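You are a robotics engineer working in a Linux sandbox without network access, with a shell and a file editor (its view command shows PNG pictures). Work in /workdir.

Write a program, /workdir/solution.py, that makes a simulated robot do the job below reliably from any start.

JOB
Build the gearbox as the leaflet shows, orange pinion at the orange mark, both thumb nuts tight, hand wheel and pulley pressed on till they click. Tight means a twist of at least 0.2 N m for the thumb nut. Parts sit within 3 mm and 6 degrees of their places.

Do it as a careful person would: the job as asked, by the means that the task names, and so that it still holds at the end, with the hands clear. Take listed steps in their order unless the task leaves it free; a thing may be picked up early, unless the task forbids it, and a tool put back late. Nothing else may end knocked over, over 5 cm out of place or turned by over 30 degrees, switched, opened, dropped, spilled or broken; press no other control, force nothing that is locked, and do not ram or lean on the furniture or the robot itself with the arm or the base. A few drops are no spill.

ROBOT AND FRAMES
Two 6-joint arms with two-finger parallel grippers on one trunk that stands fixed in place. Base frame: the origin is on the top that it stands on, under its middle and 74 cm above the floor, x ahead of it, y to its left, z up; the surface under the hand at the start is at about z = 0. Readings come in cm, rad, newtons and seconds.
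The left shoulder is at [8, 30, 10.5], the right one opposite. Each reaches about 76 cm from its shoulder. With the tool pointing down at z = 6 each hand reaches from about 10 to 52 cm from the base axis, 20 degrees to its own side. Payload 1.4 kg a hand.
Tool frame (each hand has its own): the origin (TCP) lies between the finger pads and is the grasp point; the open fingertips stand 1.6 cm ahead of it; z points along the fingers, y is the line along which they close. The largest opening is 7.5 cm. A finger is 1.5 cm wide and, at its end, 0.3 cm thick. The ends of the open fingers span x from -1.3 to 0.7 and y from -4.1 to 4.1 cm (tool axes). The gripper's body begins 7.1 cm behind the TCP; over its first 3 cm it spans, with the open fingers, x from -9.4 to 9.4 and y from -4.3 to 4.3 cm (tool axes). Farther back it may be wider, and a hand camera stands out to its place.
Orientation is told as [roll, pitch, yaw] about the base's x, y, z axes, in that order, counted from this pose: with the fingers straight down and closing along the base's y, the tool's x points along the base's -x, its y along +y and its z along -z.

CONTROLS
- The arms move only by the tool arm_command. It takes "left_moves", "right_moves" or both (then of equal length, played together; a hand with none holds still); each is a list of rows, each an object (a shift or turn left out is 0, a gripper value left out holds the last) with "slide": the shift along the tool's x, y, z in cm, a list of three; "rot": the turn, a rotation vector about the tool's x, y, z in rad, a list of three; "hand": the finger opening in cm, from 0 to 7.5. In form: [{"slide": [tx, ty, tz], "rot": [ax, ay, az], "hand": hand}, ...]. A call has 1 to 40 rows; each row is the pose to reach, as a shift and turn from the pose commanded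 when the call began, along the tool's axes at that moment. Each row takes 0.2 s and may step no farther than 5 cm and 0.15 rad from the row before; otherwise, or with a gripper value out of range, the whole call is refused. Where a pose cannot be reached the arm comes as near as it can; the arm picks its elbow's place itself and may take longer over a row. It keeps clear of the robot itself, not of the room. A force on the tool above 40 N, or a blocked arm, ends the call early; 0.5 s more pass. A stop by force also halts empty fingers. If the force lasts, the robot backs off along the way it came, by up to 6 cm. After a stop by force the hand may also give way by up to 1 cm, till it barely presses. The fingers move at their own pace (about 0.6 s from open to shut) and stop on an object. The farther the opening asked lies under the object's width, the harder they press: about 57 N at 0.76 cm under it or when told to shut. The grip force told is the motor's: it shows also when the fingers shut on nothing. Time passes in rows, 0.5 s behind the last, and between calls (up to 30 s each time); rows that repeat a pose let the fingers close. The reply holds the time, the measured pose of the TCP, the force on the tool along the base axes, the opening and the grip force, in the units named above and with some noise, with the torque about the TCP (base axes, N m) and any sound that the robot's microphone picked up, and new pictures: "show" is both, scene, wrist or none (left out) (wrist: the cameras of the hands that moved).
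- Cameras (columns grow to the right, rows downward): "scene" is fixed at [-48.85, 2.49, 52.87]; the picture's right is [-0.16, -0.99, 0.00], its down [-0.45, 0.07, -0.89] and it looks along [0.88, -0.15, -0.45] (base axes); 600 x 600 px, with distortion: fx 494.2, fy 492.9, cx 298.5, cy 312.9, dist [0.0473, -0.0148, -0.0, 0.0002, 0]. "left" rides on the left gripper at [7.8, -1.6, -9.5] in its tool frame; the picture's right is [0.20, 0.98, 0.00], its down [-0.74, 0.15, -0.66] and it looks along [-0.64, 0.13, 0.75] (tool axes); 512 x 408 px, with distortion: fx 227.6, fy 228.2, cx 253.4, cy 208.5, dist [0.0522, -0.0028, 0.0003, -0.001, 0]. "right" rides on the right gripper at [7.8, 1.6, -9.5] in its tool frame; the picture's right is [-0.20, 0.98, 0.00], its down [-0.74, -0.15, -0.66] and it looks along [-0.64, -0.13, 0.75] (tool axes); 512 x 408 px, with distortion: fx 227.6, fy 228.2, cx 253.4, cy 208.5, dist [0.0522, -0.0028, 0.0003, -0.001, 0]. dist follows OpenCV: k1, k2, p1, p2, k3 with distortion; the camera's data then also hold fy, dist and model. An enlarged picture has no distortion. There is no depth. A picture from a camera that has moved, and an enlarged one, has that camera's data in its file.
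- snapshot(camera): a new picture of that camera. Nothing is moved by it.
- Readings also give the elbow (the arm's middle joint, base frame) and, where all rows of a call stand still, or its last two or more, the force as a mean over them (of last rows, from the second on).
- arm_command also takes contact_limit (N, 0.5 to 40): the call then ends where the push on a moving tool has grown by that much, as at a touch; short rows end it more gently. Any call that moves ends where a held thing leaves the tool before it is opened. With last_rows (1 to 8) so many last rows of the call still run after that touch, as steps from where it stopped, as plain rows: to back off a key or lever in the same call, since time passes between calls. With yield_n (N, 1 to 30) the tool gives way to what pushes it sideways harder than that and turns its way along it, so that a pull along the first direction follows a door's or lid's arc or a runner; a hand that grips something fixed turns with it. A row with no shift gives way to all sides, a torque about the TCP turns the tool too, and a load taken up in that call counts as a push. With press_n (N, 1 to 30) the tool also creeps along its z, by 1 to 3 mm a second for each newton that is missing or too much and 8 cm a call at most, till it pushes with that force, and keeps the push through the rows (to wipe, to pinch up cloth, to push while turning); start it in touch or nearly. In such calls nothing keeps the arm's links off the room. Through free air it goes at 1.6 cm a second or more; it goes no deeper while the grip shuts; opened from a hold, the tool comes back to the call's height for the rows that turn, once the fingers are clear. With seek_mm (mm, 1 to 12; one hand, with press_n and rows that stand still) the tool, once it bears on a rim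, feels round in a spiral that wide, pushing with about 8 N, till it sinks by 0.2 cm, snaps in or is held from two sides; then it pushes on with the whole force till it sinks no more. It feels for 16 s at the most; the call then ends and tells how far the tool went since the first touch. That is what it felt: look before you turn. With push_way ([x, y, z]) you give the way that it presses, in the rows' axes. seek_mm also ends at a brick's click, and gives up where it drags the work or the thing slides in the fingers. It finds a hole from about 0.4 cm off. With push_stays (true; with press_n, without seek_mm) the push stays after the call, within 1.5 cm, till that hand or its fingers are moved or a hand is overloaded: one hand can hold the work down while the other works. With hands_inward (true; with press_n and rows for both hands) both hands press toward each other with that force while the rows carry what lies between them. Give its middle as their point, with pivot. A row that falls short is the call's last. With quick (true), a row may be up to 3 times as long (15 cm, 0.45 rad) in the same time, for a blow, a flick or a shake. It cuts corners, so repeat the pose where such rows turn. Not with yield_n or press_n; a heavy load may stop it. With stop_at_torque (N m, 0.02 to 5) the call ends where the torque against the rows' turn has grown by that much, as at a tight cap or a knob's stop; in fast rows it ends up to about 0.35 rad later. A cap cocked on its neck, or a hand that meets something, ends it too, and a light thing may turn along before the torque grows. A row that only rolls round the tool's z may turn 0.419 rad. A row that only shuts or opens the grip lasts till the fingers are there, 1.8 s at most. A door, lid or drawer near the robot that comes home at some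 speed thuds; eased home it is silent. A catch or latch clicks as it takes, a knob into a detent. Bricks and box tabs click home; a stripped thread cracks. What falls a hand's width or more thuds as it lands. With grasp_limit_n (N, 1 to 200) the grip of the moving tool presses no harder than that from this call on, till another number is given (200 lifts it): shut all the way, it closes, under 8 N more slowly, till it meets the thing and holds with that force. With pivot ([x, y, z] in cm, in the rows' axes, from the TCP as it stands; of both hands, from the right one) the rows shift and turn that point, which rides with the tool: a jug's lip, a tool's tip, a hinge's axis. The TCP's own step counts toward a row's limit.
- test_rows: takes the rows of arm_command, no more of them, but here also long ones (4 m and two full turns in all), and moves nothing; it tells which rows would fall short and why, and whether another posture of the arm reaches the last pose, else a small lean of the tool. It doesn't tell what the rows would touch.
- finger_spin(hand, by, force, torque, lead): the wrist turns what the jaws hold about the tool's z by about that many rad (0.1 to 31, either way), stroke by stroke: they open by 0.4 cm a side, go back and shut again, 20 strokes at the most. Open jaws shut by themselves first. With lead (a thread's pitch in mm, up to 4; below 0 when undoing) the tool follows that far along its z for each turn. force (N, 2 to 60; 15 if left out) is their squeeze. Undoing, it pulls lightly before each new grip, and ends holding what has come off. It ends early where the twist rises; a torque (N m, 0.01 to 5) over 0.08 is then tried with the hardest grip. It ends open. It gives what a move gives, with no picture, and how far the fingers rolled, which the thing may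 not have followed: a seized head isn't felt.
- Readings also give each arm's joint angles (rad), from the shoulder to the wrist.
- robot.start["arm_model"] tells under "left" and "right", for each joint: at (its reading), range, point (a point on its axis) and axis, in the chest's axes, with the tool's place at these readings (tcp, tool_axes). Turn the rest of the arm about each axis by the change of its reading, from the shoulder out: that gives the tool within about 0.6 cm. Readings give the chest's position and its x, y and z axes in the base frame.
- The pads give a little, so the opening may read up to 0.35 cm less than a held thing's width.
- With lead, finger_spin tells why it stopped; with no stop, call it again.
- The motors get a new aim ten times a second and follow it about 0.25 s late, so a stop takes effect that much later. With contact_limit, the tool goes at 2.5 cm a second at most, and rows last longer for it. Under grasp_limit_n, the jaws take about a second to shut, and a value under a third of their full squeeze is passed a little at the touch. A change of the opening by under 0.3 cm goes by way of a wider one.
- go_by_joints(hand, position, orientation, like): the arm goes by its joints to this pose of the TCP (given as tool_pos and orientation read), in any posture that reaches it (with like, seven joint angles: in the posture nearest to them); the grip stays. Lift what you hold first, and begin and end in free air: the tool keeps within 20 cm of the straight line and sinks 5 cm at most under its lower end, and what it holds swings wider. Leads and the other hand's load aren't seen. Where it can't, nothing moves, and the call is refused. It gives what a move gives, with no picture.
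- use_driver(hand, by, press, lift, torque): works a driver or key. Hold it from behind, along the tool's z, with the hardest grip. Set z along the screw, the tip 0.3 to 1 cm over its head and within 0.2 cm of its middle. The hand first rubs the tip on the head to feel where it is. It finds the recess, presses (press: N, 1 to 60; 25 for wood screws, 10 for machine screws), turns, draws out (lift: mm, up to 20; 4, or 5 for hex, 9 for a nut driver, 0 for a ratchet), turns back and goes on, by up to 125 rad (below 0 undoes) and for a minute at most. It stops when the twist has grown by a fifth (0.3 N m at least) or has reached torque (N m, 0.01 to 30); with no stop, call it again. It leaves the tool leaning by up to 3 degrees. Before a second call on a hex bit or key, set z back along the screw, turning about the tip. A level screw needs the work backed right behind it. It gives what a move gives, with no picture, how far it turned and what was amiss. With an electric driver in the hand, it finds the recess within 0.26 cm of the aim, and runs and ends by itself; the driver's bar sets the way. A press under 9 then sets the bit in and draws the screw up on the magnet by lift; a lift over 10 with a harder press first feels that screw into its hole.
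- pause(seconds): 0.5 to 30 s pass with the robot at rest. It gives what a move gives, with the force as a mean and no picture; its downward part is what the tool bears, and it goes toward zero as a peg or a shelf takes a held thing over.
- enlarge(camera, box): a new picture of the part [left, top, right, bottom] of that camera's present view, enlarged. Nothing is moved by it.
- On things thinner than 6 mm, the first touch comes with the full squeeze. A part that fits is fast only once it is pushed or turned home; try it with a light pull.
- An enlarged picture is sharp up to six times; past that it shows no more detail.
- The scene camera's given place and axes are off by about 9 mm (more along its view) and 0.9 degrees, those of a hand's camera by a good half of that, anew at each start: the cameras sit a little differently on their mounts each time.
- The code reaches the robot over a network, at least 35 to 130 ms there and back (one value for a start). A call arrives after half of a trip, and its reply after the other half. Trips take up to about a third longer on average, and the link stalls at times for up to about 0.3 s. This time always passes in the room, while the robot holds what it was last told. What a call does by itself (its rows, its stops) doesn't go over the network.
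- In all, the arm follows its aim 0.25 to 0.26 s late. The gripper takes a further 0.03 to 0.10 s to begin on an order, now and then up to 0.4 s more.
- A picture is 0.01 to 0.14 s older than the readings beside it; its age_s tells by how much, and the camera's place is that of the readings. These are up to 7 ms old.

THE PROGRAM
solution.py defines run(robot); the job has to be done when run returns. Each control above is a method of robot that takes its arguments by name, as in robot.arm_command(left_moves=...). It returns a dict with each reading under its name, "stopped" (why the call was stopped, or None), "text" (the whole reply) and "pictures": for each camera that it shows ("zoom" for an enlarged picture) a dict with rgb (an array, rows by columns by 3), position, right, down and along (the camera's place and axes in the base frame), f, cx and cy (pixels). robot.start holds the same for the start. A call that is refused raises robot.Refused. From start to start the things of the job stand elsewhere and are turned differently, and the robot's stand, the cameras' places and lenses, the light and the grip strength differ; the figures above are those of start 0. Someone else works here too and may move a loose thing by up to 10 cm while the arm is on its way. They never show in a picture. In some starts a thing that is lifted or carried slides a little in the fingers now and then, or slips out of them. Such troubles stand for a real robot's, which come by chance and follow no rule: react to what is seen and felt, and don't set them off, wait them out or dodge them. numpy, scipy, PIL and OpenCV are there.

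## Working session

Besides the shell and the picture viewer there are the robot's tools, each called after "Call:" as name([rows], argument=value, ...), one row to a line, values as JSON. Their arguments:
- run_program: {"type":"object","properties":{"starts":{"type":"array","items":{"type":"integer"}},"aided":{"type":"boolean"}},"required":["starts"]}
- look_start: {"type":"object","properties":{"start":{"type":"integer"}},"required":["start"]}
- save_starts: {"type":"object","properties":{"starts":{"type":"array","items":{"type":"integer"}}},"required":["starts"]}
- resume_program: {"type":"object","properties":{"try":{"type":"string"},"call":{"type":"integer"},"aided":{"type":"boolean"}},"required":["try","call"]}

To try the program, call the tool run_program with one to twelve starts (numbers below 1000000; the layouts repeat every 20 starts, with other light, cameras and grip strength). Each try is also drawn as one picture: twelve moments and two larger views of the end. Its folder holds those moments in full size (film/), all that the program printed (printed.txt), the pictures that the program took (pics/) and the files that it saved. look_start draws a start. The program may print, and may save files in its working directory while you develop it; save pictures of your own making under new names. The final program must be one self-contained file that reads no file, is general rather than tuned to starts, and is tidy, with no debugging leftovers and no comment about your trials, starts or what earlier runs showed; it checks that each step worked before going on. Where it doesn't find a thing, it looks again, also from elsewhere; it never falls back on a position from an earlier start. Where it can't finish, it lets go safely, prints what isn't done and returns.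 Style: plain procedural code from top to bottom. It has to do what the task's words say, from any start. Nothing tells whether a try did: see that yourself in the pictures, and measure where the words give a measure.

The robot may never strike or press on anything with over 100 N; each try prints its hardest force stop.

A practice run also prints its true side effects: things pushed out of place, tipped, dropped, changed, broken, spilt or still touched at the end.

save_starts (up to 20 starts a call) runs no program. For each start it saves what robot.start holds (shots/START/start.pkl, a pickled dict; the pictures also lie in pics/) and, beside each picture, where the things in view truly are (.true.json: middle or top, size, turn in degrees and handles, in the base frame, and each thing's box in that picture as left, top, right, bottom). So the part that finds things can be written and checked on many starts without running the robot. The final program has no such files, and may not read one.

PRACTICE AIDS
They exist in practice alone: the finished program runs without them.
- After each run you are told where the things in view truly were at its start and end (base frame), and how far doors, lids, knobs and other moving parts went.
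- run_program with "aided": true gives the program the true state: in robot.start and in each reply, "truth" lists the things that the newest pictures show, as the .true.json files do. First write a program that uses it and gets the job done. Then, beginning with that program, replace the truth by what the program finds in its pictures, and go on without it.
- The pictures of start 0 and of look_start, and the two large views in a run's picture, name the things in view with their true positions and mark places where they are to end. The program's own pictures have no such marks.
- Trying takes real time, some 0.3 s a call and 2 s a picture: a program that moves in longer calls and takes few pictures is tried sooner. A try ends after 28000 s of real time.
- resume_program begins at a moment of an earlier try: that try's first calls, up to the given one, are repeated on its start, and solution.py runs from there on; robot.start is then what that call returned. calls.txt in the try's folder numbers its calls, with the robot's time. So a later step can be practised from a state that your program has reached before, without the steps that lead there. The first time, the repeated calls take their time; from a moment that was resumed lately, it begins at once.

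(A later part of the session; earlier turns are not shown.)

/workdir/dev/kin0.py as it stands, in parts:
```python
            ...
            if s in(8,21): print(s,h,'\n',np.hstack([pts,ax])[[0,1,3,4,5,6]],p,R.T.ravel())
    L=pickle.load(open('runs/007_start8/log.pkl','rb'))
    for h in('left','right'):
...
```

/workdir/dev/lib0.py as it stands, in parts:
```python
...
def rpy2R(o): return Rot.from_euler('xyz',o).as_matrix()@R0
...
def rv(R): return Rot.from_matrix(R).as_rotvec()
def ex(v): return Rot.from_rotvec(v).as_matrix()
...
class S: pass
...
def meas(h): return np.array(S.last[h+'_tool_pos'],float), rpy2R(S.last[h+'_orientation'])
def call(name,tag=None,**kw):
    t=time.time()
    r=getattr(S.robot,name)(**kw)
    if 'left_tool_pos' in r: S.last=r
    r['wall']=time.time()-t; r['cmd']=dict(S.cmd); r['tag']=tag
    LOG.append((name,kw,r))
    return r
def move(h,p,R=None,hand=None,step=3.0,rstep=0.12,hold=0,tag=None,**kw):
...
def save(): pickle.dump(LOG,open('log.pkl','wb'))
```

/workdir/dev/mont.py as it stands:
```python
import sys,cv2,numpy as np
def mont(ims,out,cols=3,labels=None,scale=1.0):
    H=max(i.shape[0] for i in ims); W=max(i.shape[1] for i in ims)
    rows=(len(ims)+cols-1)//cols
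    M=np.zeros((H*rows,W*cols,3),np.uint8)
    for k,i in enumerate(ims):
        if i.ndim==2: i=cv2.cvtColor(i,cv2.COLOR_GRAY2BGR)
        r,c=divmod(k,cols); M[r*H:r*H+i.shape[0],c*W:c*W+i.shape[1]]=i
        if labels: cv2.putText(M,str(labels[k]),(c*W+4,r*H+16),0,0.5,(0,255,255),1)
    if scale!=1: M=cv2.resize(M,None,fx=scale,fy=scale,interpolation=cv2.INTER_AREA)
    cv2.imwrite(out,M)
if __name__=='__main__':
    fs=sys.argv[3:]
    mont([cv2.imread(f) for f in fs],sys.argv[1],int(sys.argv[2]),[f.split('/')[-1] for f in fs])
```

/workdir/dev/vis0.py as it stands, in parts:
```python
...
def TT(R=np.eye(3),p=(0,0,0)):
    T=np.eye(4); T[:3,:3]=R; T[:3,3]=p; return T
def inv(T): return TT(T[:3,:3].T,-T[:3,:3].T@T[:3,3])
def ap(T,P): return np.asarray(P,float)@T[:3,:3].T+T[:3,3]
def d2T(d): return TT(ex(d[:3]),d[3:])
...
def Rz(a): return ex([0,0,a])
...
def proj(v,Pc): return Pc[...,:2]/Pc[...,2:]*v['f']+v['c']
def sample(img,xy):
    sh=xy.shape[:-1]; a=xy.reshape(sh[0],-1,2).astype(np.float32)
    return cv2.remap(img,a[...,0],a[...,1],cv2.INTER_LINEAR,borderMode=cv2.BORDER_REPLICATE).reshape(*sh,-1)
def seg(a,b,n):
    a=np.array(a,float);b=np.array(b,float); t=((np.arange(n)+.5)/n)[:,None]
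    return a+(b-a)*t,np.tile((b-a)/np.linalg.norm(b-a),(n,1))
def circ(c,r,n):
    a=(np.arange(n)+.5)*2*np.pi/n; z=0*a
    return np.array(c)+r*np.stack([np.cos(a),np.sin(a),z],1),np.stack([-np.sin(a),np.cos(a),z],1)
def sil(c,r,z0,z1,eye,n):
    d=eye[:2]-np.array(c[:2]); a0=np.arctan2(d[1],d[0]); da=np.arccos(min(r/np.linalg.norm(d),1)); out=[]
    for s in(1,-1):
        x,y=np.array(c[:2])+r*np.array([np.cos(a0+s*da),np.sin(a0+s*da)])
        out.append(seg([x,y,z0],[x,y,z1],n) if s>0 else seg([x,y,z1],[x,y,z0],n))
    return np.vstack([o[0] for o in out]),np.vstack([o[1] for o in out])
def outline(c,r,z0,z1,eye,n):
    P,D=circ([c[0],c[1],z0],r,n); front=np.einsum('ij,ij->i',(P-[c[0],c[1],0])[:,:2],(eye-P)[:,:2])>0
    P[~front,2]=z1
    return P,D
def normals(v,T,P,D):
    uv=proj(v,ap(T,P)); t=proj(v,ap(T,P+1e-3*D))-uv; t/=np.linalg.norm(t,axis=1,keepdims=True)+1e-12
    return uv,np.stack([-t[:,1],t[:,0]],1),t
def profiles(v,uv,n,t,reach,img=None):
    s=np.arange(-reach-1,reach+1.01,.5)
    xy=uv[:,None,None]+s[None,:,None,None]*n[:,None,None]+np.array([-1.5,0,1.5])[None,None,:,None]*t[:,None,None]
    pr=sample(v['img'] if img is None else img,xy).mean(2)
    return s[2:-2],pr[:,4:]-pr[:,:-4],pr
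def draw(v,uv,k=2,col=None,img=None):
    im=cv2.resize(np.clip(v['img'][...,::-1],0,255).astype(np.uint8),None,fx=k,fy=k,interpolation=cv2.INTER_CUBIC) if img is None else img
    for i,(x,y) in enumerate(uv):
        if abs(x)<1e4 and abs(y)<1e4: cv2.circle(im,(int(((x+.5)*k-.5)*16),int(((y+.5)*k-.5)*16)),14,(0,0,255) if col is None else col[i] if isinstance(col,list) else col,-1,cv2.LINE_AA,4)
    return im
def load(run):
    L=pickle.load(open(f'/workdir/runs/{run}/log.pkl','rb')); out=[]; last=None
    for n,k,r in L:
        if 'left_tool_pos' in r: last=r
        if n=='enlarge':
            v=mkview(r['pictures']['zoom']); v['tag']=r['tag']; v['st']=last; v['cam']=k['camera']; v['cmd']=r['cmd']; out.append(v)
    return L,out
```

```bash
cd /workdir; cat > dev/g2.py <<'EOF'
from vis0 import *
from mont import mont
from scipy.optimize import least_squares
import sys
G=dict(pitch=3.64,stud=10.2,rb=0.9,zb=1.6,top=7.4,lx=-6.6,ly=-2.9,lw=2.0,lh=0.8,rs=0.4)
def model(eye,g=G):
    C=[(-12.2,-4),(12.2,-4),(12.2,4),(-12.2,4)]; parts=[]
    for i in range(4): parts.append((seg([*C[i],1.2],[*C[(i+1)%4],1.2],60 if i%2==0 else 24),'plate'))
    C=[(g['lx']+a*g['lw'],g['ly']+b*g['lh']) for a,b in((-1,-1),(1,-1),(1,1),(-1,1))]
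    for i in range(4): parts.append((seg([*C[i],1.2],[*C[(i+1)%4],1.2],12 if i%2==0 else 5),'warm'))
    for k in range(4): parts.append((outline([(k-1.5)*g['pitch'],0],g['rb'],1.2,g['zb']-0.02,eye,24),'warm'))
    for s in(-1,1):
        parts.append((sil([s*g['stud'],0],g['rs'],1.8,5.4,eye,10),'any'))
        parts.append((circ([s*g['stud'],0,g['top']],0.3,10),'any'))
    return np.vstack([p[0][0] for p in parts]),np.vstack([p[0][1] for p in parts]),np.concatenate([[p[1]]*len(p[0][0]) for p in parts])
def edges(v,T,reach,g=G):
    eye=inv(T)[:3,3]; P,D,kind=model(eye,g); uv,n,t=normals(v,T,P,D)
    s,gr,pr=profiles(v,uv,n,t,reach)
    # n points to the ... side
    mag=np.linalg.norm(gr,axis=2)
    sgn=-1
    red=(gr[...,0]-gr[...,1])*sgn
    warm=(gr[...,0]-gr[...,2])*sgn
    resp=np.where((kind=='any')[:,None],mag*.5,np.where((kind=='plate')[:,None],np.clip(red,0,None)*3,np.clip(warm,0,None)))
    resp*=-1*-1
    i=np.argmax(resp*np.exp(-.5*(s/reach/.8)**2),1); i=np.clip(i,1,len(s)-2); r=np.arange(len(i))
    a,b,c=resp[r,i-1],resp[r,i],resp[r,i+1]
    off=s[i]+.5*np.clip(.5*(a-c)/np.minimum(a-2*b+c,-1e-6),-1,1)
    H,W=v['img'].shape[:2]
    ok=(uv>3).all(1)&(uv<[W-4,H-4]).all(1)&(b>6)&(pr.sum(2).min(1)>(0.0))
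    return P,n,uv+n*off[:,None],ok,kind
def fit(v,T,reaches=(10,6,4,3,2,2)):
    for reach in reaches:
        P,n,e,ok,kind=edges(v,T,reach)
        w=np.where(kind=='any',.5,1)
        f=lambda d:(((proj(v,ap(T@d2T(d),P))-e)*n).sum(1)*w)[ok]
        r=least_squares(f,np.zeros(6),loss='cauchy',f_scale=max(.3,reach/6)); T=T@d2T(r.x)
    return T,(P,n,e,ok,kind),np.median(abs(r.fun))
def init(v,TB):
    T=inv(v['T'])@TB; im=v['img']
    m=((im[...,0]-im[...,2])/(im.sum(2)+30)>.2).astype(np.float32)
    m=cv2.GaussianBlur(m,(0,0),2.5)
    P=np.vstack([circ([(k-1.5)*3.64,0,1.6],.65,8)[0] for k in range(4)]+[np.array([[x,y,1.2] for x in(-8.3,-7.5,-6.6,-5.7,-4.9) for y in(-3.5,-2.3)])])
    best=(-1,)
    for rz in np.arange(-6,6.1,1.5):
      for sc in(.92,.96,1,1.04,1.08):
        T1=d2T(np.r_[0,0,np.radians(rz),0,0,0])@T; c=T1[:3,3].copy(); T1[:3,3]*=sc
        g=np.radians(np.arange(-8,8.1,.5)); A=np.array([[a,b,0] for a in g for b in g]); Rs=Rot.from_rotvec(A).as_matrix()
        uv=proj(v,np.einsum('kij,nj->kni',Rs,ap(T1,P)))
        scs=sample(m,uv)[...,0].mean(1); k=scs.argmax()
        if scs[k]>best[0]: best=(scs[k],TT(Rs[k])@T1)
    return best[1]
if __name__=='__main__':
    out={}
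    for run in ('007_start8','007_start21','007_start14','007_start4'):
        L,V=load(run); B=L[0][2]['truth'][0]; TB=TT(Rz(np.radians(B['yaw'])),[*B['centre'][:2],0]); ims=[]; res=[]
        for v in V:
            if v['tag'][0] not in('pose','back'): continue
            T,(P,n,e,ok,kind),md=fit(v,init(v,TB))
            Tc=TB@inv(T); res.append(dict(tag=v['tag'],Tc=Tc,Tr=v['T'],st=v['st'],md=md,T=T,n=ok.sum(),cmd=v['cmd']))
            if run=='007_start8': print(v['tag'],ok.sum(),'%.2f'%md,Tc[:3,3]-v['T'][:3,3],np.degrees(rv(Tc[:3,:3]@v['T'][:3,:3].T)))
            ims.append(draw(v,proj(v,ap(T,P[ok])),k=1))
        mont(ims[:6],f'pics/{run}.png',3); out[run]=(TB,res)
    pickle.dump(out,open('dev/g2.pkl','wb'))
EOF
time python3 dev/g2.py
```

```text
('pose', 'left', 0) 317 0.42 [-1.104  0.564  0.025] [-0.115 -1.027 -2.71 ]
('pose', 'left', 1) 232 0.36 [ 0.703 -0.041  0.55 ] [ 1.195 -1.234 -2.225]
('pose', 'left', 2) 304 0.36 [0.102 0.574 0.277] [ 0.571 -0.678 -2.334]
('pose', 'left', 3) 274 0.55 [0.243 0.56  0.209] [-0.477 -0.587 -2.109]
('pose', 'left', 4) 252 0.63 [-0.122  0.539  0.244] [-0.051 -2.055 -2.078]
('pose', 'left', 5) 326 0.44 [-0.755  1.016  0.078] [-1.187 -1.079 -2.61 ]
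('pose', 'left', 6) 258 0.51 [0.238 0.476 0.074] [-0.414 -1.437 -2.177]
('pose', 'left', 7) 264 0.42 [0.022 0.24  0.314] [ 0.696 -0.165 -2.289]
('pose', 'left', 8) 317 0.46 [-0.656  0.426  0.171] [ 0.252 -0.855 -2.425]
('pose', 'left', 9) 335 0.39 [-0.949  0.602 -0.007] [-0.29  -0.827 -2.54 ]
('back', 'left', 0) 296 0.49 [0.247 0.763 0.429] [-0.374  0.479 -2.472]
('back', 'left', 1) 305 0.44 [0.117 0.39  0.349] [ 0.303  0.133 -2.28 ]
('back', 'left', 2) 296 0.47 [0.266 0.572 0.306] [ 0.027  0.151 -2.161]
('back', 'left', 3) 303 0.44 [0.125 0.42  0.363] [ 0.205  0.221 -2.269]
('back', 'left', 4) 300 0.47 [0.131 0.403 0.261] [-0.002  0.024 -2.274]
('back', 'left', 5) 301 0.49 [0.047 0.412 0.447] [ 0.404  0.173 -2.141]
('back', 'left', 6) 303 0.47 [0.299 0.561 0.333] [-0.058  0.392 -2.13 ]
('back', 'left', 7) 300 0.43 [-0.042  0.314  0.296] [ 0.406 -0.235 -2.231]
('back', 'left', 8) 303 0.45 [0.126 0.461 0.355] [ 0.119  0.22  -2.315]
('back', 'left', 9) 306 0.44 [0.128 0.482 0.385] [ 0.028  0.096 -2.288]
('back', 'left', 10) 300 0.44 [0.084 0.41  0.334] [ 0.172 -0.105 -2.345]
('back', 'left', 11) 288 0.39 [-0.07   0.406  0.227] [ 0.344 -0.738 -1.87 ]
('pose', 'right', 0) 241 0.22 [-1.461  0.255  0.607] [-1.008 -1.12  -2.54 ]
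('pose', 'right', 1) 321 0.28 [-1.27  -0.137  0.27 ] [-0.063 -1.324 -2.685]
('pose', 'right', 2) 103 0.22 [-0.302 -0.43  -0.372] [ 4.37  -0.709 -0.874]
('pose', 'right', 3) 99 0.19 [-1.259 -0.425 -0.378] [ 4.824 -1.935 -0.635]
('pose', 'right', 4) 98 0.46 [-0.221  0.121 -0.523] [ 3.638 -0.154 -0.403]
('pose', 'right', 5) 81 0.26 [-0.495 -1.412 -1.045] [ 8.031 -2.793  1.618]
('pose', 'right', 6) 268 0.23 [-1.395  0.367  0.49 ] [-0.816 -1.134 -2.877]
('pose', 'right', 7) 165 0.32 [-0.904  1.256  0.376] [-0.327  0.443 -2.601]
('pose', 'right', 8) 79 0.28 [-0.225 -0.624 -0.959] [ 6.046 -1.137  0.255]
('pose', 'right', 9) 208 0.30 [-1.185  0.884  0.368] [-0.696 -1.029 -2.848]
('back', 'right', 0) 289 0.28 [-1.236  0.926  0.245] [-0.625 -1.407 -2.596]
('back', 'right', 1) 277 0.25 [-1.2    0.938  0.221] [-0.843 -1.377 -2.504]
('back', 'right', 2) 279 0.23 [-1.31   0.969  0.206] [-0.716 -1.524 -2.313]
('back', 'right', 3) 276 0.25 [-1.215  0.923  0.224] [-0.819 -1.398 -2.325]
('back', 'right', 4) 275 0.28 [-1.229  0.923  0.173] [-0.704 -1.527 -2.264]
('back', 'right', 5) 279 0.22 [-1.228  0.919  0.232] [-0.842 -1.41  -2.348]
('back', 'right', 6) 278 0.26 [-1.324  0.964  0.213] [-0.837 -1.542 -2.312]
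('back', 'right', 7) 283 0.27 [-1.181  0.903  0.23 ] [-0.736 -1.31  -2.366]
('back', 'right', 8) 286 0.24 [-1.229  0.873  0.259] [-0.749 -1.248 -2.463]
('back', 'right', 9) 286 0.24 [-1.291  0.882  0.28 ] [-0.653 -1.42  -2.42 ]
('back', 'right', 10) 284 0.28 [-1.208  0.863  0.253] [-0.602 -1.433 -2.642]
('back', 'right', 11) 290 0.23 [-1.351  0.928  0.29 ] [-0.673 -1.38  -2.243]
numpy/_core/fromnumeric.py:3860: RuntimeWarning: Mean of empty slice.
  return _methods._mean(a, axis=axis, dtype=dtype,
numpy/_core/_methods.py:144: RuntimeWarning: invalid value encountered in scalar divide
  ret = ret.dtype.type(ret / rcount)

real	0m45.739s
user	0m44.951s
sys	0m0.651s
```

View /workdir/pics/007_start8.png

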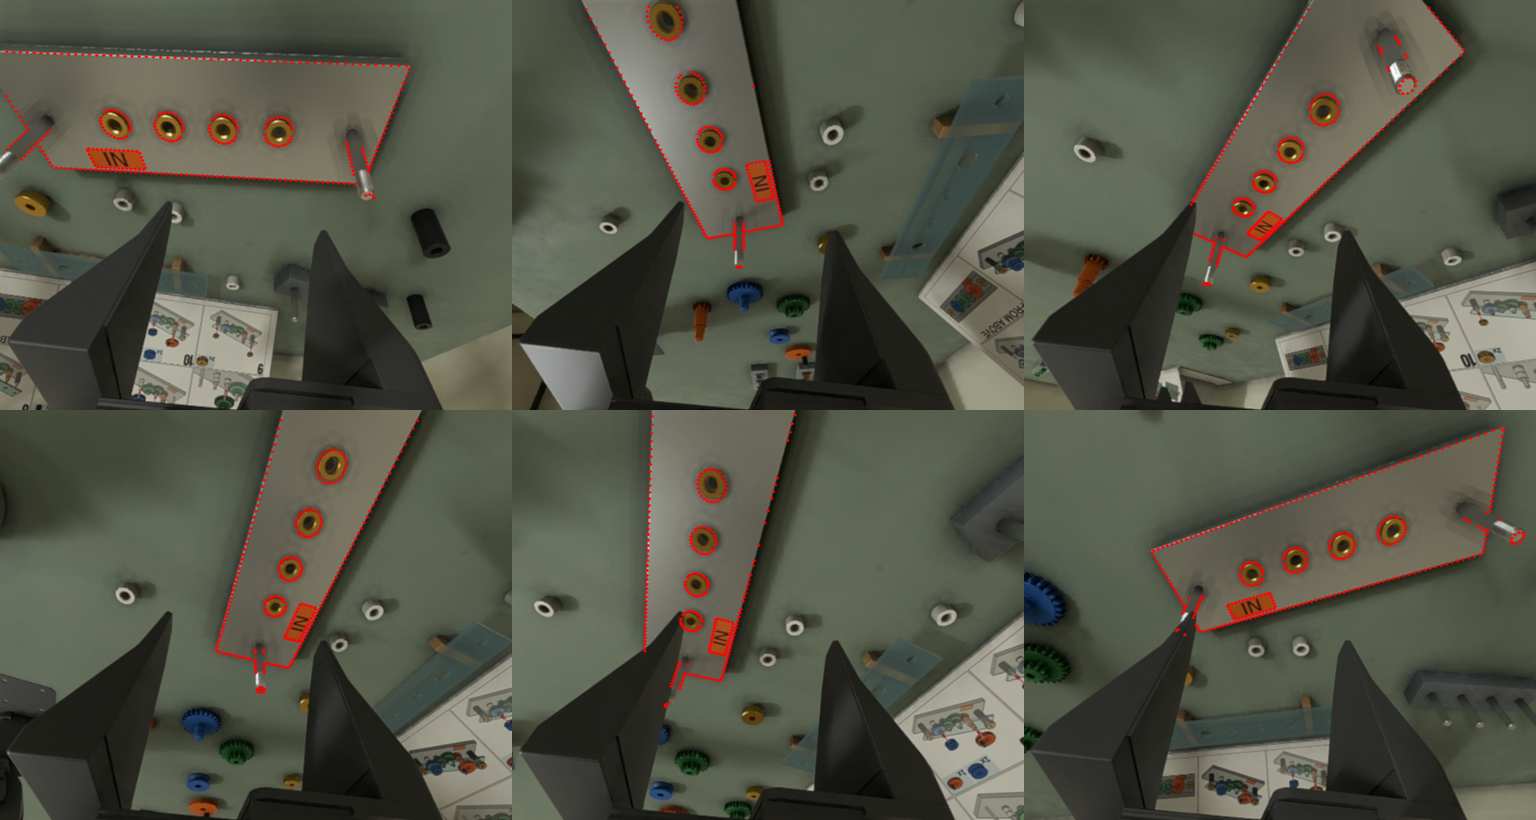

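```bash
cd /workdir; cat > dev/g3.py <<'EOF'
from g2 import *
import g2
from scipy.sparse import lil_matrix
out=pickle.load(open('dev/g2.pkl','rb')); allres={}
for run,(TB,res) in out.items():
    L,V=load(run); V=[v for v in V if v['tag'][0] in('pose','back')]
    for h in('left','right'):
        idx=[i for i,r in enumerate(res) if r['tag'][1]==h]; good=[i for i in idx if res[i]['n']>220]
        if not good: print(run,h,'none'); continue
        D=np.median([T2d(inv(res[i]['Tr'])@res[i]['Tc']) for i in good],0)
        for i in idx:
            if res[i]['n']<=220:
                v=dict(V[i]); v['T']=v['T']@d2T(D); T,(P,n,e,ok,kind),md=fit(v,init(v,TB))
                res[i].update(T=T,Tc=TB@inv(T),n=ok.sum(),md=md)
        use=[i for i in idx if res[i]['n']>200][:13]
        keys=['pitch','stud','rb','zb','top','lx','ly','lw','lh','rs']
        obs=[edges(V[i],res[i]['T'],2) for i in use]
        def f(x):
            g=dict(zip(keys,x[:10])); o=[]
            for k,i in enumerate(use):
                v=V[i]; P0,n,e,ok,kind=obs[k]; P=model(inv(res[i]['T'])[:3,3],g)[0]
                Pc=ap(res[i]['T']@d2T(x[14+6*k:20+6*k]),P); xy=Pc[:,:2]/Pc[:,2:]
                xy=xy*(1+x[10]+x[13]*(xy**2).sum(1,keepdims=True))+x[11:13]
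                o.append((((xy*v['f']+v['c']-e)*n).sum(1)*np.where(kind=='any',.5,1))[ok])
            return np.concatenate(o)
        x0=np.r_[[G[k] for k in keys],np.zeros(4+6*len(use))]
        N=[o[3].sum() for o in obs]; S=lil_matrix((sum(N),len(x0))); S[:,:14]=1; a=0
        for k,m in enumerate(N): S[a:a+m,14+6*k:20+6*k]=1; a+=m
        from scipy.optimize._numdiff import approx_derivative, group_columns
        x=x0.copy(); grp=group_columns(S)
        for it in range(6):
            r=f(x); J=approx_derivative(f,x,sparsity=(S,grp),method='2-point').toarray(); w=1/(1+(r/.3)**2)
            x-=np.linalg.solve(J.T@(J*w[:,None]),J.T@(r*w))
        print(run,h,len(use),'%.2f->%.2f'%(np.median(abs(f(x0))),np.median(abs(f(x)))),x[:10],'lens',x[10]*100,x[11:13]*227.6,x[13])
pickle.dump(out,open('dev/g3.pkl','wb'))
EOF
time python3 dev/g3.py 2>&1 | grep -v Warn
```

```text
007_start8 left 13 0.48->0.20 [ 3.658 10.208  0.819  1.543  7.178 -6.609 -2.895  1.996  0.807  0.38 ] lens -0.34196713590090977 [-0.606 -2.24 ] 0.005110140191701983
007_start8 right 13 0.25->0.13 [ 3.636 10.183  0.805  1.608  7.13  -6.577 -2.917  1.998  0.816  0.387] lens -1.2829475503600263 [-0.332 -2.676] -0.0017724936303596507
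007_start21 left 13 0.39->0.17 [ 3.646 10.212  0.811  1.584  7.138 -6.604 -2.894  1.987  0.792  0.38 ] lens 0.30195246395430697 [-1.099 -0.888] 0.001993197006440899
007_start21 right 13 0.28->0.14 [ 3.654 10.2    0.823  1.58   7.257 -6.6   -2.903  2.     0.798  0.384] lens -0.6247844794102042 [-0.768 -0.427] 0.002193303720671871
007_start14 left 13 0.40->0.18 [ 3.638 10.199  0.801  1.59   7.129 -6.567 -2.892  1.993  0.805  0.376] lens -0.874576678674464 [-1.888 -0.38 ] -0.004244084667798131
007_start14 right 13 0.40->0.18 [ 3.647 10.214  0.823  1.575  7.175 -6.601 -2.899  1.983  0.796  0.386] lens 0.010365688136442232 [0.535 0.743] 0.00010329284758281304
007_start4 left 4 0.41->0.19 [ 3.636 10.167  0.777  1.599  7.142 -6.587 -2.897  2.01   0.815  0.373] lens -2.130574293973882 [-2.336 -1.005] -0.00848496255256219
007_start4 right 13 0.37->0.17 [ 3.652 10.214  0.823  1.573  7.175 -6.617 -2.907  1.991  0.802  0.39 ] lens -0.5741760817948222 [-0.008 -1.569] 0.0017374096327645071
real	0m18.002s
user	0m22.440s
sys	0m0.402s
```

```bash
cd /workdir; cat > dev/kin.py <<'EOF'
from vis0 import *
AX=np.array([[0,0,1],[0,1,0],[0,1,0],[0,1,0],[-1,0,0],[0,0,-1.]])
PT=np.array([[0,0,0],[2,0,10.5],[2,0,36.9],[26.5,0,42.9],[26.5,0,35.5],[26.5,0,35.5]])
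TCP0=TT(np.diag([-1.,1,-1]),[22.1,0,18.87])
def canon(h,q):
    q=np.array(q)[[0,1,3,4,5,6]]-[0,0,np.pi/2,np.pi/2,np.pi/2,0]
    return q*([-1,1,1,1,-1,-1] if h=='left' else 1)
def fk(h,q,frames=False):
    T=TT(p=[6,30 if h=='left' else -30,0]); F=[]
    for a,p,x in zip(AX,PT,q):
        R=ex(a*x); T=T@TT(R,p-R@p); F.append(T)
    return (T@TCP0,F) if frames else T@TCP0
def ik(h,T):
    W=ap(T,[-4.4,0,-16.63])-[6,30 if h=='left' else -30,0]
    q1=np.arctan2(W[1],W[0]); th,ph,ps=Rot.from_matrix(Rz(-q1)@T[:3,:3]@TCP0[:3,:3]).as_euler('YXZ')
    r=np.hypot(*W[:2])+7.4*np.sin(th)-2; z=W[2]+7.4*np.cos(th)-10.5
    l1,l2=26.4,np.hypot(24.5,6); d=np.hypot(r,z); c=(d*d-l1*l1-l2*l2)/(2*l1*l2)
    if abs(c)>1: return None
    e=np.arccos(c); q2=np.arctan2(r,z)-np.arctan2(l2*np.sin(e),l1+l2*c); q3=e-np.arctan2(24.5,6)
    return np.array([q1,q2,q3,th-q2-q3,-ph,-ps])
def tool(st,h): return TT(rpy2R(st[h+'_orientation']),st[h+'_tool_pos'])
def gravity(h,q):
    T,F=fk(h,q,True)
    com=[(1,[2,0,23.7],1.47),(2,[14,0,42],0.98),(3,[29,0,38],0.47),(4,[26.5,0,32],0.4),(5,[26.5,0,26],0.7)]
    tau=np.zeros(6)
    for k,c,m in com:
        P=ap(F[k],c)
        for j in range(k+1): tau[j]+=(F[j][:3,:3]@AX[j])@np.cross(P-ap(F[j],PT[j]),[0,0,-9.81*m])/100
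    return tau
EOF
cat > dev/g4.py <<'EOF'
from g2 import *
from kin import *
G.update(rb=.8,zb=1.6,top=7.2,rs=.39,pitch=3.645)
out=pickle.load(open('dev/g3.pkl','rb'))
for run,(TB,res) in out.items():
    L,V=load(run); V=[v for v in V if v['tag'][0] in('pose','back')]
    for v,r in zip(V,res):
        if r['n']>200: T,o,md=fit(v,r['T'],(3,2,2)); r.update(T=T,Tc=TB@inv(T),md=md,n=o[3].sum())
pickle.dump(out,open('dev/g4.pkl','wb'))
EOF
python3 dev/g4.py
cat > dev/g5.py <<'EOF'
from g2 import *
from kin import *
out=pickle.load(open('dev/g4.pkl','rb'))
for run,(TB,res) in out.items():
    for h in('left','right'):
        R=[r for r in res if r['tag'][1]==h and r['n']>200 and r['md']<.3]
        if len(R)<12: continue
        for r in R:
            r['X']=inv(tool(r['st'],h))@r['Tr']; r['q']=ik(h,tool(r['st'],h)); r['tau']=gravity(h,r['q']); r['lag']=ik(h,TT(r['cmd'][h][1],r['cmd'][h][0]))-r['q']
            assert abs(r['q']-canon(h,r['st'][h+'_joint angles'])).max()<.01
        X=R[0]['X']
        for mode in (0,1,2):
            def f(x,full=False):
                o=[]
                for r in R:
                    q=r['q']+np.radians(x[:6]+(mode>0)*x[15:21]*r['tau']+(mode>1)*x[21:27]*np.tanh(r['lag']/.005))
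                    Tt=fk(h,q); Tp=Tt@X@d2T(np.r_[np.radians(x[6:9]),x[9:12]]); To=TB@d2T([0,0,np.radians(x[12]),x[13],x[14],0])@inv(r['T'])
                    E=To@inv(Tp); pt=ap(Tt,[0,0,8]); o.append(np.r_[np.degrees(rv(E[:3,:3])),(ap(E,pt)-pt)*10])
                if full: return np.array(o)
                return np.r_[np.ravel(o)/np.tile([.1]*3+[.3]*3,len(o)),x/np.r_[[3]*6,.5,.5,.5,.5,.5,1,.3,.03,.03,[1]*12]]
            s=least_squares(f,np.zeros(27),loss='soft_l1'); x=s.x
            print(run,h,len(R),mode,'rms',f(x,1).std(0),'off',x[:6].round(1),'cam',x[6:12].round(2), *(['flex',x[15:21].round(2)] if mode else []),*(['bl',x[21:].round(2)] if mode>1 else []))
        if run=='007_start8':
            for r,e in zip(R,f(x,1)): print(r['tag'],e.round(2),np.degrees(r['lag']).round(2))
EOF
python3 dev/g5.py
```

```text
007_start8 left 22 0 rms [0.15  0.139 0.201 0.521 0.574 0.435] off [-1.  -0.3  1.7 -2.3 -0.7  2.3] cam [ 0.26 -0.16 -0.15  0.33  0.21 -0.97]
007_start8 left 22 1 rms [0.147 0.132 0.202 0.538 0.491 0.28 ] off [-1.1 -1.   3.5 -2.  -0.8  2.4] cam [ 0.22 -0.21 -0.2   0.33  0.09 -0.78] flex [ 0.    0.06 -0.38  0.72  1.31  0.  ]
007_start8 left 22 2 rms [0.133 0.14  0.072 0.368 0.286 0.292] off [-1.1 -1.2  1.4 -1.4 -0.8  2.2] cam [ 0.15 -0.27 -0.27  0.38 -0.02 -0.59] flex [-0.    0.1  -0.08  0.49  1.66 -0.  ] bl [-0.22 -0.05 -0.03 -0.06 -0.12 -0.07]
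('pose', 'left', 0) [-0.19 -0.23 -0.14  0.24  0.47  0.16] [ 0.3  -0.83  0.59 -0.57 -0.65 -0.96]
('pose', 'left', 1) [ 0.02 -0.19 -0.04  0.18  0.46 -0.06] [-0.23  0.78 -1.    0.81  0.93  0.97]
('pose', 'left', 2) [ 0.06 -0.07 -0.09 -0.05 -0.09 -0.3 ] [ 0.35 -0.87  0.71 -0.7   0.49 -0.6 ]
('pose', 'left', 3) [-0.06 -0.46  0.05 -0.14 -0.03 -0.81] [-0.22  0.91 -1.15  0.78 -0.52  0.45]
('pose', 'left', 4) [-0.44  0.17  0.18  1.15  0.29 -0.53] [ 0.11  1.16 -1.59  1.13  0.68  0.8 ]
('pose', 'left', 5) [-0.02 -0.03  0.04 -0.17  0.35  0.15] [-0.22  0.41 -0.82  0.22 -0.35 -0.6 ]
('pose', 'left', 6) [ 0.12 -0.13  0.03 -0.54 -0.26 -0.61] [-0.51 -1.17  0.73 -0.6  -0.09  0.58]
('pose', 'left', 7) [-0.08 -0.08  0.02 -0.76  0.49  0.15] [ 0.29  0.84 -0.95  0.73  0.24 -0.87]
('pose', 'left', 8) [ 0.04 -0.04 -0.02  0.12 -0.01  0.1 ] [ 0.56 -0.63  0.37 -0.32  0.68 -0.62]
('pose', 'left', 9) [ 0.31 -0.11  0.02 -0.6   0.   -0.47] [-0.25  0.89 -1.32  1.02 -0.83 -0.99]
('back', 'left', 0) [ 0.07 -0.   -0.04 -0.14  0.12  0.32] [ 0.2   0.91 -1.15  0.53  0.4   0.41]
('back', 'left', 1) [ 0.07 -0.04  0.04  0.24 -0.14  0.17] [ 0.21 -1.    0.44 -0.36  0.39  0.42]
('back', 'left', 2) [ 0.08  0.07  0.12  0.    0.2  -0.16] [-0.3  -0.92  0.33 -0.26  0.18 -0.72]
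('back', 'left', 3) [-0.02  0.12 -0.1  -0.19 -0.02  0.08] [ 0.09 -1.    0.28 -0.2   0.22  0.53]
('back', 'left', 4) [-0.04 -0.11 -0.06  0.12 -0.61  0.02] [ 0.05 -0.97 -0.96  0.73  0.16  0.43]
('back', 'left', 5) [-0.05  0.08 -0.06 -0.09 -0.45  0.06] [ 0.06 -0.88  0.37 -0.53  0.22  0.45]
('back', 'left', 6) [-0.    0.1   0.09 -0.1   0.15  0.12] [-0.24 -0.88  0.24 -0.28 -0.51 -0.55]
('back', 'left', 7) [ 0.06  0.07  0.02 -0.19 -0.19  0.01] [ 0.25 -0.79  0.16 -0.24  0.91  0.75]
('back', 'left', 8) [-0.06  0.03  0.05  0.22  0.03 -0.06] [ 0.24 -1.12  0.95 -0.86  0.45  0.46]
('back', 'left', 9) [-0.05  0.13 -0.01  0.12  0.01  0.  ] [ 0.21  0.88 -1.25  0.87  0.4   0.31]
('back', 'left', 10) [-0.    0.04 -0.    0.16 -0.19  0.11] [ 0.28  0.94 -1.27  0.85  0.4  -0.6 ]
('back', 'left', 11) [ 0.07  0.03 -0.01  0.13 -0.33  0.21] [-0.39  0.88 -1.2   0.83  0.41  0.74]Traceback (most recent call last):
  File "/workdir/dev/g5.py", line 9, in <module>
    r['X']=inv(tool(r['st'],h))@r['Tr']; r['q']=ik(h,tool(r['st'],h)); r['tau']=gravity(h,r['q']); r['lag']=ik(h,TT(r['cmd'][h][1],r['cmd'][h][0]))-r['q']
                                                                                                            ~~~~~~~~~~~~~~~~~~~~~~~~~~~~~~~~~~~~~~~^~~~~~~
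TypeError: unsupported operand type(s) for -: 'NoneType' and 'float'
```

```bash
cd /workdir; sed -i "s/R=\[r for r in res if r\['tag'\]\[1\]==h and/R=[r for r in res if r['tag'][1]==h and ik(h,TT(r['cmd'][h][1],r['cmd'][h][0])) is not None and ik(h,tool(r['st'],h)) is not None and/; s/if run=='007_start8':/if run=='007_start21' and h=='right':/; s/for mode in (0,1,2)/for mode in (0,2)/" dev/g5.py; python3 dev/g5.py
```

```text
007_start8 left 22 0 rms [0.15  0.139 0.201 0.521 0.574 0.435] off [-1.  -0.3  1.7 -2.3 -0.7  2.3] cam [ 0.26 -0.16 -0.15  0.33  0.21 -0.97]
007_start8 left 22 2 rms [0.133 0.14  0.072 0.368 0.286 0.292] off [-1.1 -1.2  1.4 -1.4 -0.8  2.2] cam [ 0.15 -0.27 -0.27  0.38 -0.02 -0.59] flex [-0.    0.1  -0.08  0.49  1.66 -0.  ] bl [-0.22 -0.05 -0.03 -0.06 -0.12 -0.07]
007_start21 left 22 0 rms [0.229 0.134 0.206 0.616 0.7   0.8  ] off [-1.  -0.4  2.2 -2.9 -1.6 -5. ] cam [ 0.33  0.16 -0.08  0.63 -0.04 -0.58]
007_start21 left 22 2 rms [0.197 0.074 0.124 0.478 0.321 0.642] off [-1.4 -1.6  5.6 -1.6 -1.7 -5.3] cam [ 0.22  0.06 -0.17  0.69 -0.45  0.  ] flex [-0.    0.08 -0.8   1.65  3.43  0.  ] bl [-0.2  -0.03 -0.03 -0.06 -0.05 -0.06]
007_start21 right 16 0 rms [0.063 0.081 0.121 0.679 0.356 0.317] off [ 2.6  0.5  0.6 -2.7  4.3 -2.1] cam [ 0.32 -0.24 -0.5   0.52 -0.64  1.74]
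007_start21 right 16 2 rms [0.054 0.059 0.08  0.531 0.34  0.247] off [ 2.8 -0.4 -1.  -2.3  4.5 -1.8] cam [ 0.51 -0.18 -0.36  0.45 -0.75  1.83] flex [-0.    0.08  0.28 -0.08  0.21  0.  ] bl [-0.16 -0.02  0.1  -0.21 -0.05 -0.02]
('pose', 'right', 0) [-0.03 -0.07  0.21 -0.22  0.9  -0.05] [-0.5  -0.89 -2.99  3.1  -1.18 -0.91]
('pose', 'right', 1) [-0.03  0.04 -0.08  0.08 -0.11 -0.57] [-0.15  1.19 -4.78  4.35  0.43 -1.19]
('pose', 'right', 6) [ 0.11 -0.12  0.09  0.33  0.01 -0.24] [ 0.16  0.96 -4.32  3.64 -0.77 -0.74]
('pose', 'right', 9) [ 0.02 -0.01 -0.02  1.43 -0.61  0.47] [-0.1  -1.16 -2.59  2.88 -0.95 -0.99]
('back', 'right', 0) [ 0.07  0.   -0.04 -0.5   0.2   0.23] [ 0.12  1.46 -4.82  4.34  0.1  -0.63]
('back', 'right', 1) [ 0.   -0.04  0.05 -0.47  0.42 -0.11] [ 0.14 -1.37 -2.84  3.01  0.13 -0.6 ]
('back', 'right', 2) [-0.11 -0.03 -0.   -0.6   0.04 -0.1 ] [-0.05 -1.31 -2.91  3.13  0.13 -0.74]
('back', 'right', 3) [-0.   -0.01 -0.09  0.43 -0.12 -0.13] [-0.08 -1.22 -3.09  3.11  0.11  0.44]
('back', 'right', 4) [ 0.07 -0.07 -0.01  0.3   0.46 -0.21] [-0.04 -0.88 -4.91  4.29  0.1   0.42]
('back', 'right', 5) [-0.01 -0.   -0.01  0.38 -0.13 -0.04] [-0.06 -0.74 -3.63  3.28  0.11  0.34]
('back', 'right', 6) [ 0.05 -0.03  0.01 -0.35  0.1   0.12] [-0.4  -0.79 -3.58  3.27 -0.79 -0.85]
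('back', 'right', 7) [-0.06  0.01 -0.16  0.92 -0.36  0.09] [-0.11 -0.66 -3.91  3.64  0.51  0.53]
('back', 'right', 8) [-0.06  0.12  0.    0.09 -0.19 -0.2 ] [-0.05  1.84 -6.62  6.16  0.29  0.35]
('back', 'right', 9) [ 0.01  0.08  0.06 -0.17 -0.15  0.23] [-0.    3.66 -8.32  7.36  0.02  0.34]
('back', 'right', 10) [ 0.01  0.01 -0.03 -0.15  0.09  0.27] [ 0.25  3.65 -8.2   7.24  0.08 -0.72]
('back', 'right', 11) [-0.03  0.08  0.06 -0.34 -0.01  0.23] [-0.48  3.65 -8.13  7.17  0.02  0.45]
007_start14 left 21 0 rms [0.116 0.113 0.176 0.5   0.648 0.536] off [-0.5 -0.6  1.9 -1.6 -1.5 -3.7] cam [ 0.28 -0.43 -0.46 -0.1  -0.37 -0.1 ]
007_start14 left 21 2 rms [0.114 0.104 0.177 0.42  0.578 0.39 ] off [-0.4 -0.3  7.8 -1.7 -1.6 -3.5] cam [ 0.27 -0.47 -0.48 -0.1  -0.33 -0.12] flex [ 0.   -0.04 -1.15  1.25  0.98 -0.  ] bl [ 0.05 -0.04 -0.33 -0.17  0.01 -0.26]
007_start14 right 21 0 rms [0.131 0.138 0.203 0.769 0.466 0.553] off [ 2.7 -0.1  1.3 -3.1  2.8 -1. ] cam [ 0.45 -0.24 -0.3   0.09 -0.01 -0.32]
007_start14 right 21 2 rms [0.133 0.077 0.106 0.463 0.371 0.34 ] off [ 2.7 -1.3  0.8 -2.7  2.8 -1.3] cam [ 0.35 -0.21 -0.28  0.14 -0.04 -0.25] flex [-0.    0.13  0.07  0.11  0.43 -0.  ] bl [-0.21 -0.03 -0.09 -0.23 -0.13 -0.07]
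007_start4 right 21 0 rms [0.092 0.157 0.186 0.752 0.487 0.304] off [ 2.1 -0.   1.7 -2.8  2.9 -1.6] cam [ 0.86 -0.12 -0.13 -0.05  0.81 -0.64]
007_start4 right 21 2 rms [0.089 0.101 0.084 0.225 0.254 0.301] off [ 2.1 -0.9  0.5 -2.3  3.  -1.8] cam [ 0.86 -0.09 -0.13 -0.01  0.79 -0.45] flex [ 0.    0.09  0.23 -0.03  0.18 -0.  ] bl [-0.25 -0.03 -0.05 -0.21 -0.09 -0.02]
```

```bash
cd /workdir; cat > dev/e4.py <<'EOF'
def zs(P,rad,tag):
    c=S.robot.start['pictures']['scene']; q=np.array([c['right'],c['down'],c['along']])@(np.array(P)-c['position'])
    u=c['cx']+c['f']*q[0]/q[2]; v=c['cy']+c['f']*q[1]/q[2]; r=c['f']*rad/q[2]
    return call('enlarge',camera='scene',box=[int(np.clip(x,0,600)) for x in (u-r,v-r,u+r,v+r)],tag=tag)
def run(robot):
    init(robot); h='right'
    for yaw in (0,-1.5,1.5):
        move(h,[30,-45,12],rpy2R([0,0,yaw*0.5-0.3]));
        move(h,[30,-45,12],rpy2R([0,0,yaw-(0.4 if yaw>0 else 0)]),hold=2)
        for g in (7.5,2):
            move(h,S.cmd[h][0],hand=g,hold=3)
            zs(meas(h)[0]+[0,0,7],15,('big',yaw,g)); zs(meas(h)[0]+[0,0,1.5],6,('tip',yaw,g))
    for g,b in ((7.5,[150,150,235,218]),(7.5,[275,130,360,198]),(3,[195,140,315,236]),(0,[215,140,300,208])):
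        move(h,S.cmd[h][0],hand=g,hold=3)
        call('enlarge',camera=h,box=b,tag=('w',g))
    save()
EOF
cat dev/lib0.py dev/e4.py > solution.py
```

```text
(no output)
```

Call:
run_program(starts=[12])

```text
start 12: the program ran to its end; ended at 33 s after 32 calls; force stops 0; side effects: none; picture: runs/008_start12/film.png
truly, at the start (base frame, cm): gearbox base middle [27.6, -24.4, 3.7], turned 44.0 degrees; steel axle middle [17.8, 12.6, 3.2], turned -52.0 degrees; steel axle middle [20.0, 9.8, 3.2], turned -52.0 degrees; steel axle middle [22.3, 7.0, 3.2], turned -52.0 degrees; steel axle middle [24.5, 4.2, 3.2], turned -52.0 degrees; short spacer middle [14.0, 17.4, 0.6], turned -7.0 degrees; short spacer middle [3.3, -12.3, 0.6], turned -44.0 degrees; short spacer middle [9.0, 10.9, 0.6], turned -138.0 degrees; short spacer middle [21.2, -16.3, 0.6], turned 111.0 degrees; pillar sleeve middle [15.3, -19.6, 2.0], turned 118.0 degrees; pillar sleeve middle [20.1, -6.6, 2.0], turned 81.0 degrees; input pinion middle [35.2, -34.8, 2.8], turned 82.0 degrees; double gear middle [38.5, -27.7, 1.2], turned 134.0 degrees; double gear middle [44.0, -36.8, 1.2], turned -137.0 degrees; output gear middle [39.1, -49.0, 1.6], turned -107.0 degrees; acrylic cover middle [38.1, -8.0, 1.9], turned -45.0 degrees
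truly, at the end (base frame, cm): gearbox base middle [27.6, -24.4, 3.7], turned 44.0 degrees; steel axle middle [17.8, 12.6, 3.2], turned -52.0 degrees; steel axle middle [20.0, 9.8, 3.2], turned -52.0 degrees; steel axle middle [22.3, 7.0, 3.2], turned -52.0 degrees; steel axle middle [24.5, 4.2, 3.2], turned -52.0 degrees; short spacer middle [14.0, 17.4, 0.6], turned -7.0 degrees; short spacer middle [3.3, -12.3, 0.6], turned -44.0 degrees; short spacer middle [9.0, 10.9, 0.6], turned -138.0 degrees; short spacer middle [21.2, -16.3, 0.6], turned 111.0 degrees; pillar sleeve middle [15.3, -19.6, 2.0], turned 118.0 degrees; pillar sleeve middle [20.1, -6.6, 2.0], turned 81.0 degrees; input pinion middle [35.2, -34.8, 2.8], turned 82.0 degrees; double gear middle [38.5, -27.7, 1.2], turned 134.0 degrees; double gear middle [44.0, -36.8, 1.2], turned -137.0 degrees; output gear middle [39.1, -49.0, 1.6], turned -107.0 degrees; acrylic cover middle [38.1, -8.0, 1.9], turned -45.0 degrees
```

```bash
cd /workdir; cat > dev/g6.py <<'EOF'
from kin import *
from mont import mont
L,V=load('008_start12')
ims=[]
for v in V:
    im=np.clip(v['img'][...,::-1]*1.7,0,255).astype(np.uint8).copy()
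    if v['cam']=='scene':
        T=inv(v['T'])@tool(v['st'],'right')
        for x in range(-10,11,2):
            for z in range(-12,3,2):
                if abs(T[2,1])>.7: P=[x,-v['st']['right_finger_gap']/2,z]
                else: P=[0,x,z]
                u=proj(v,ap(T,P)); cv2.circle(im,(int(u[0]),int(u[1])),3 if x==0 and z==0 else 1,(0,0,255),-1)
    ims.append(im)
mont([ims[i] for i in (0,1,3,4,5,7)],'pics/c.png',3,labels=[V[i]['tag'] for i in (0,1,3,4,5,7)])
mont(ims[12:],'pics/d.png',4,scale=.8)
EOF
python3 dev/g6.py
```

```text
(no output)
```

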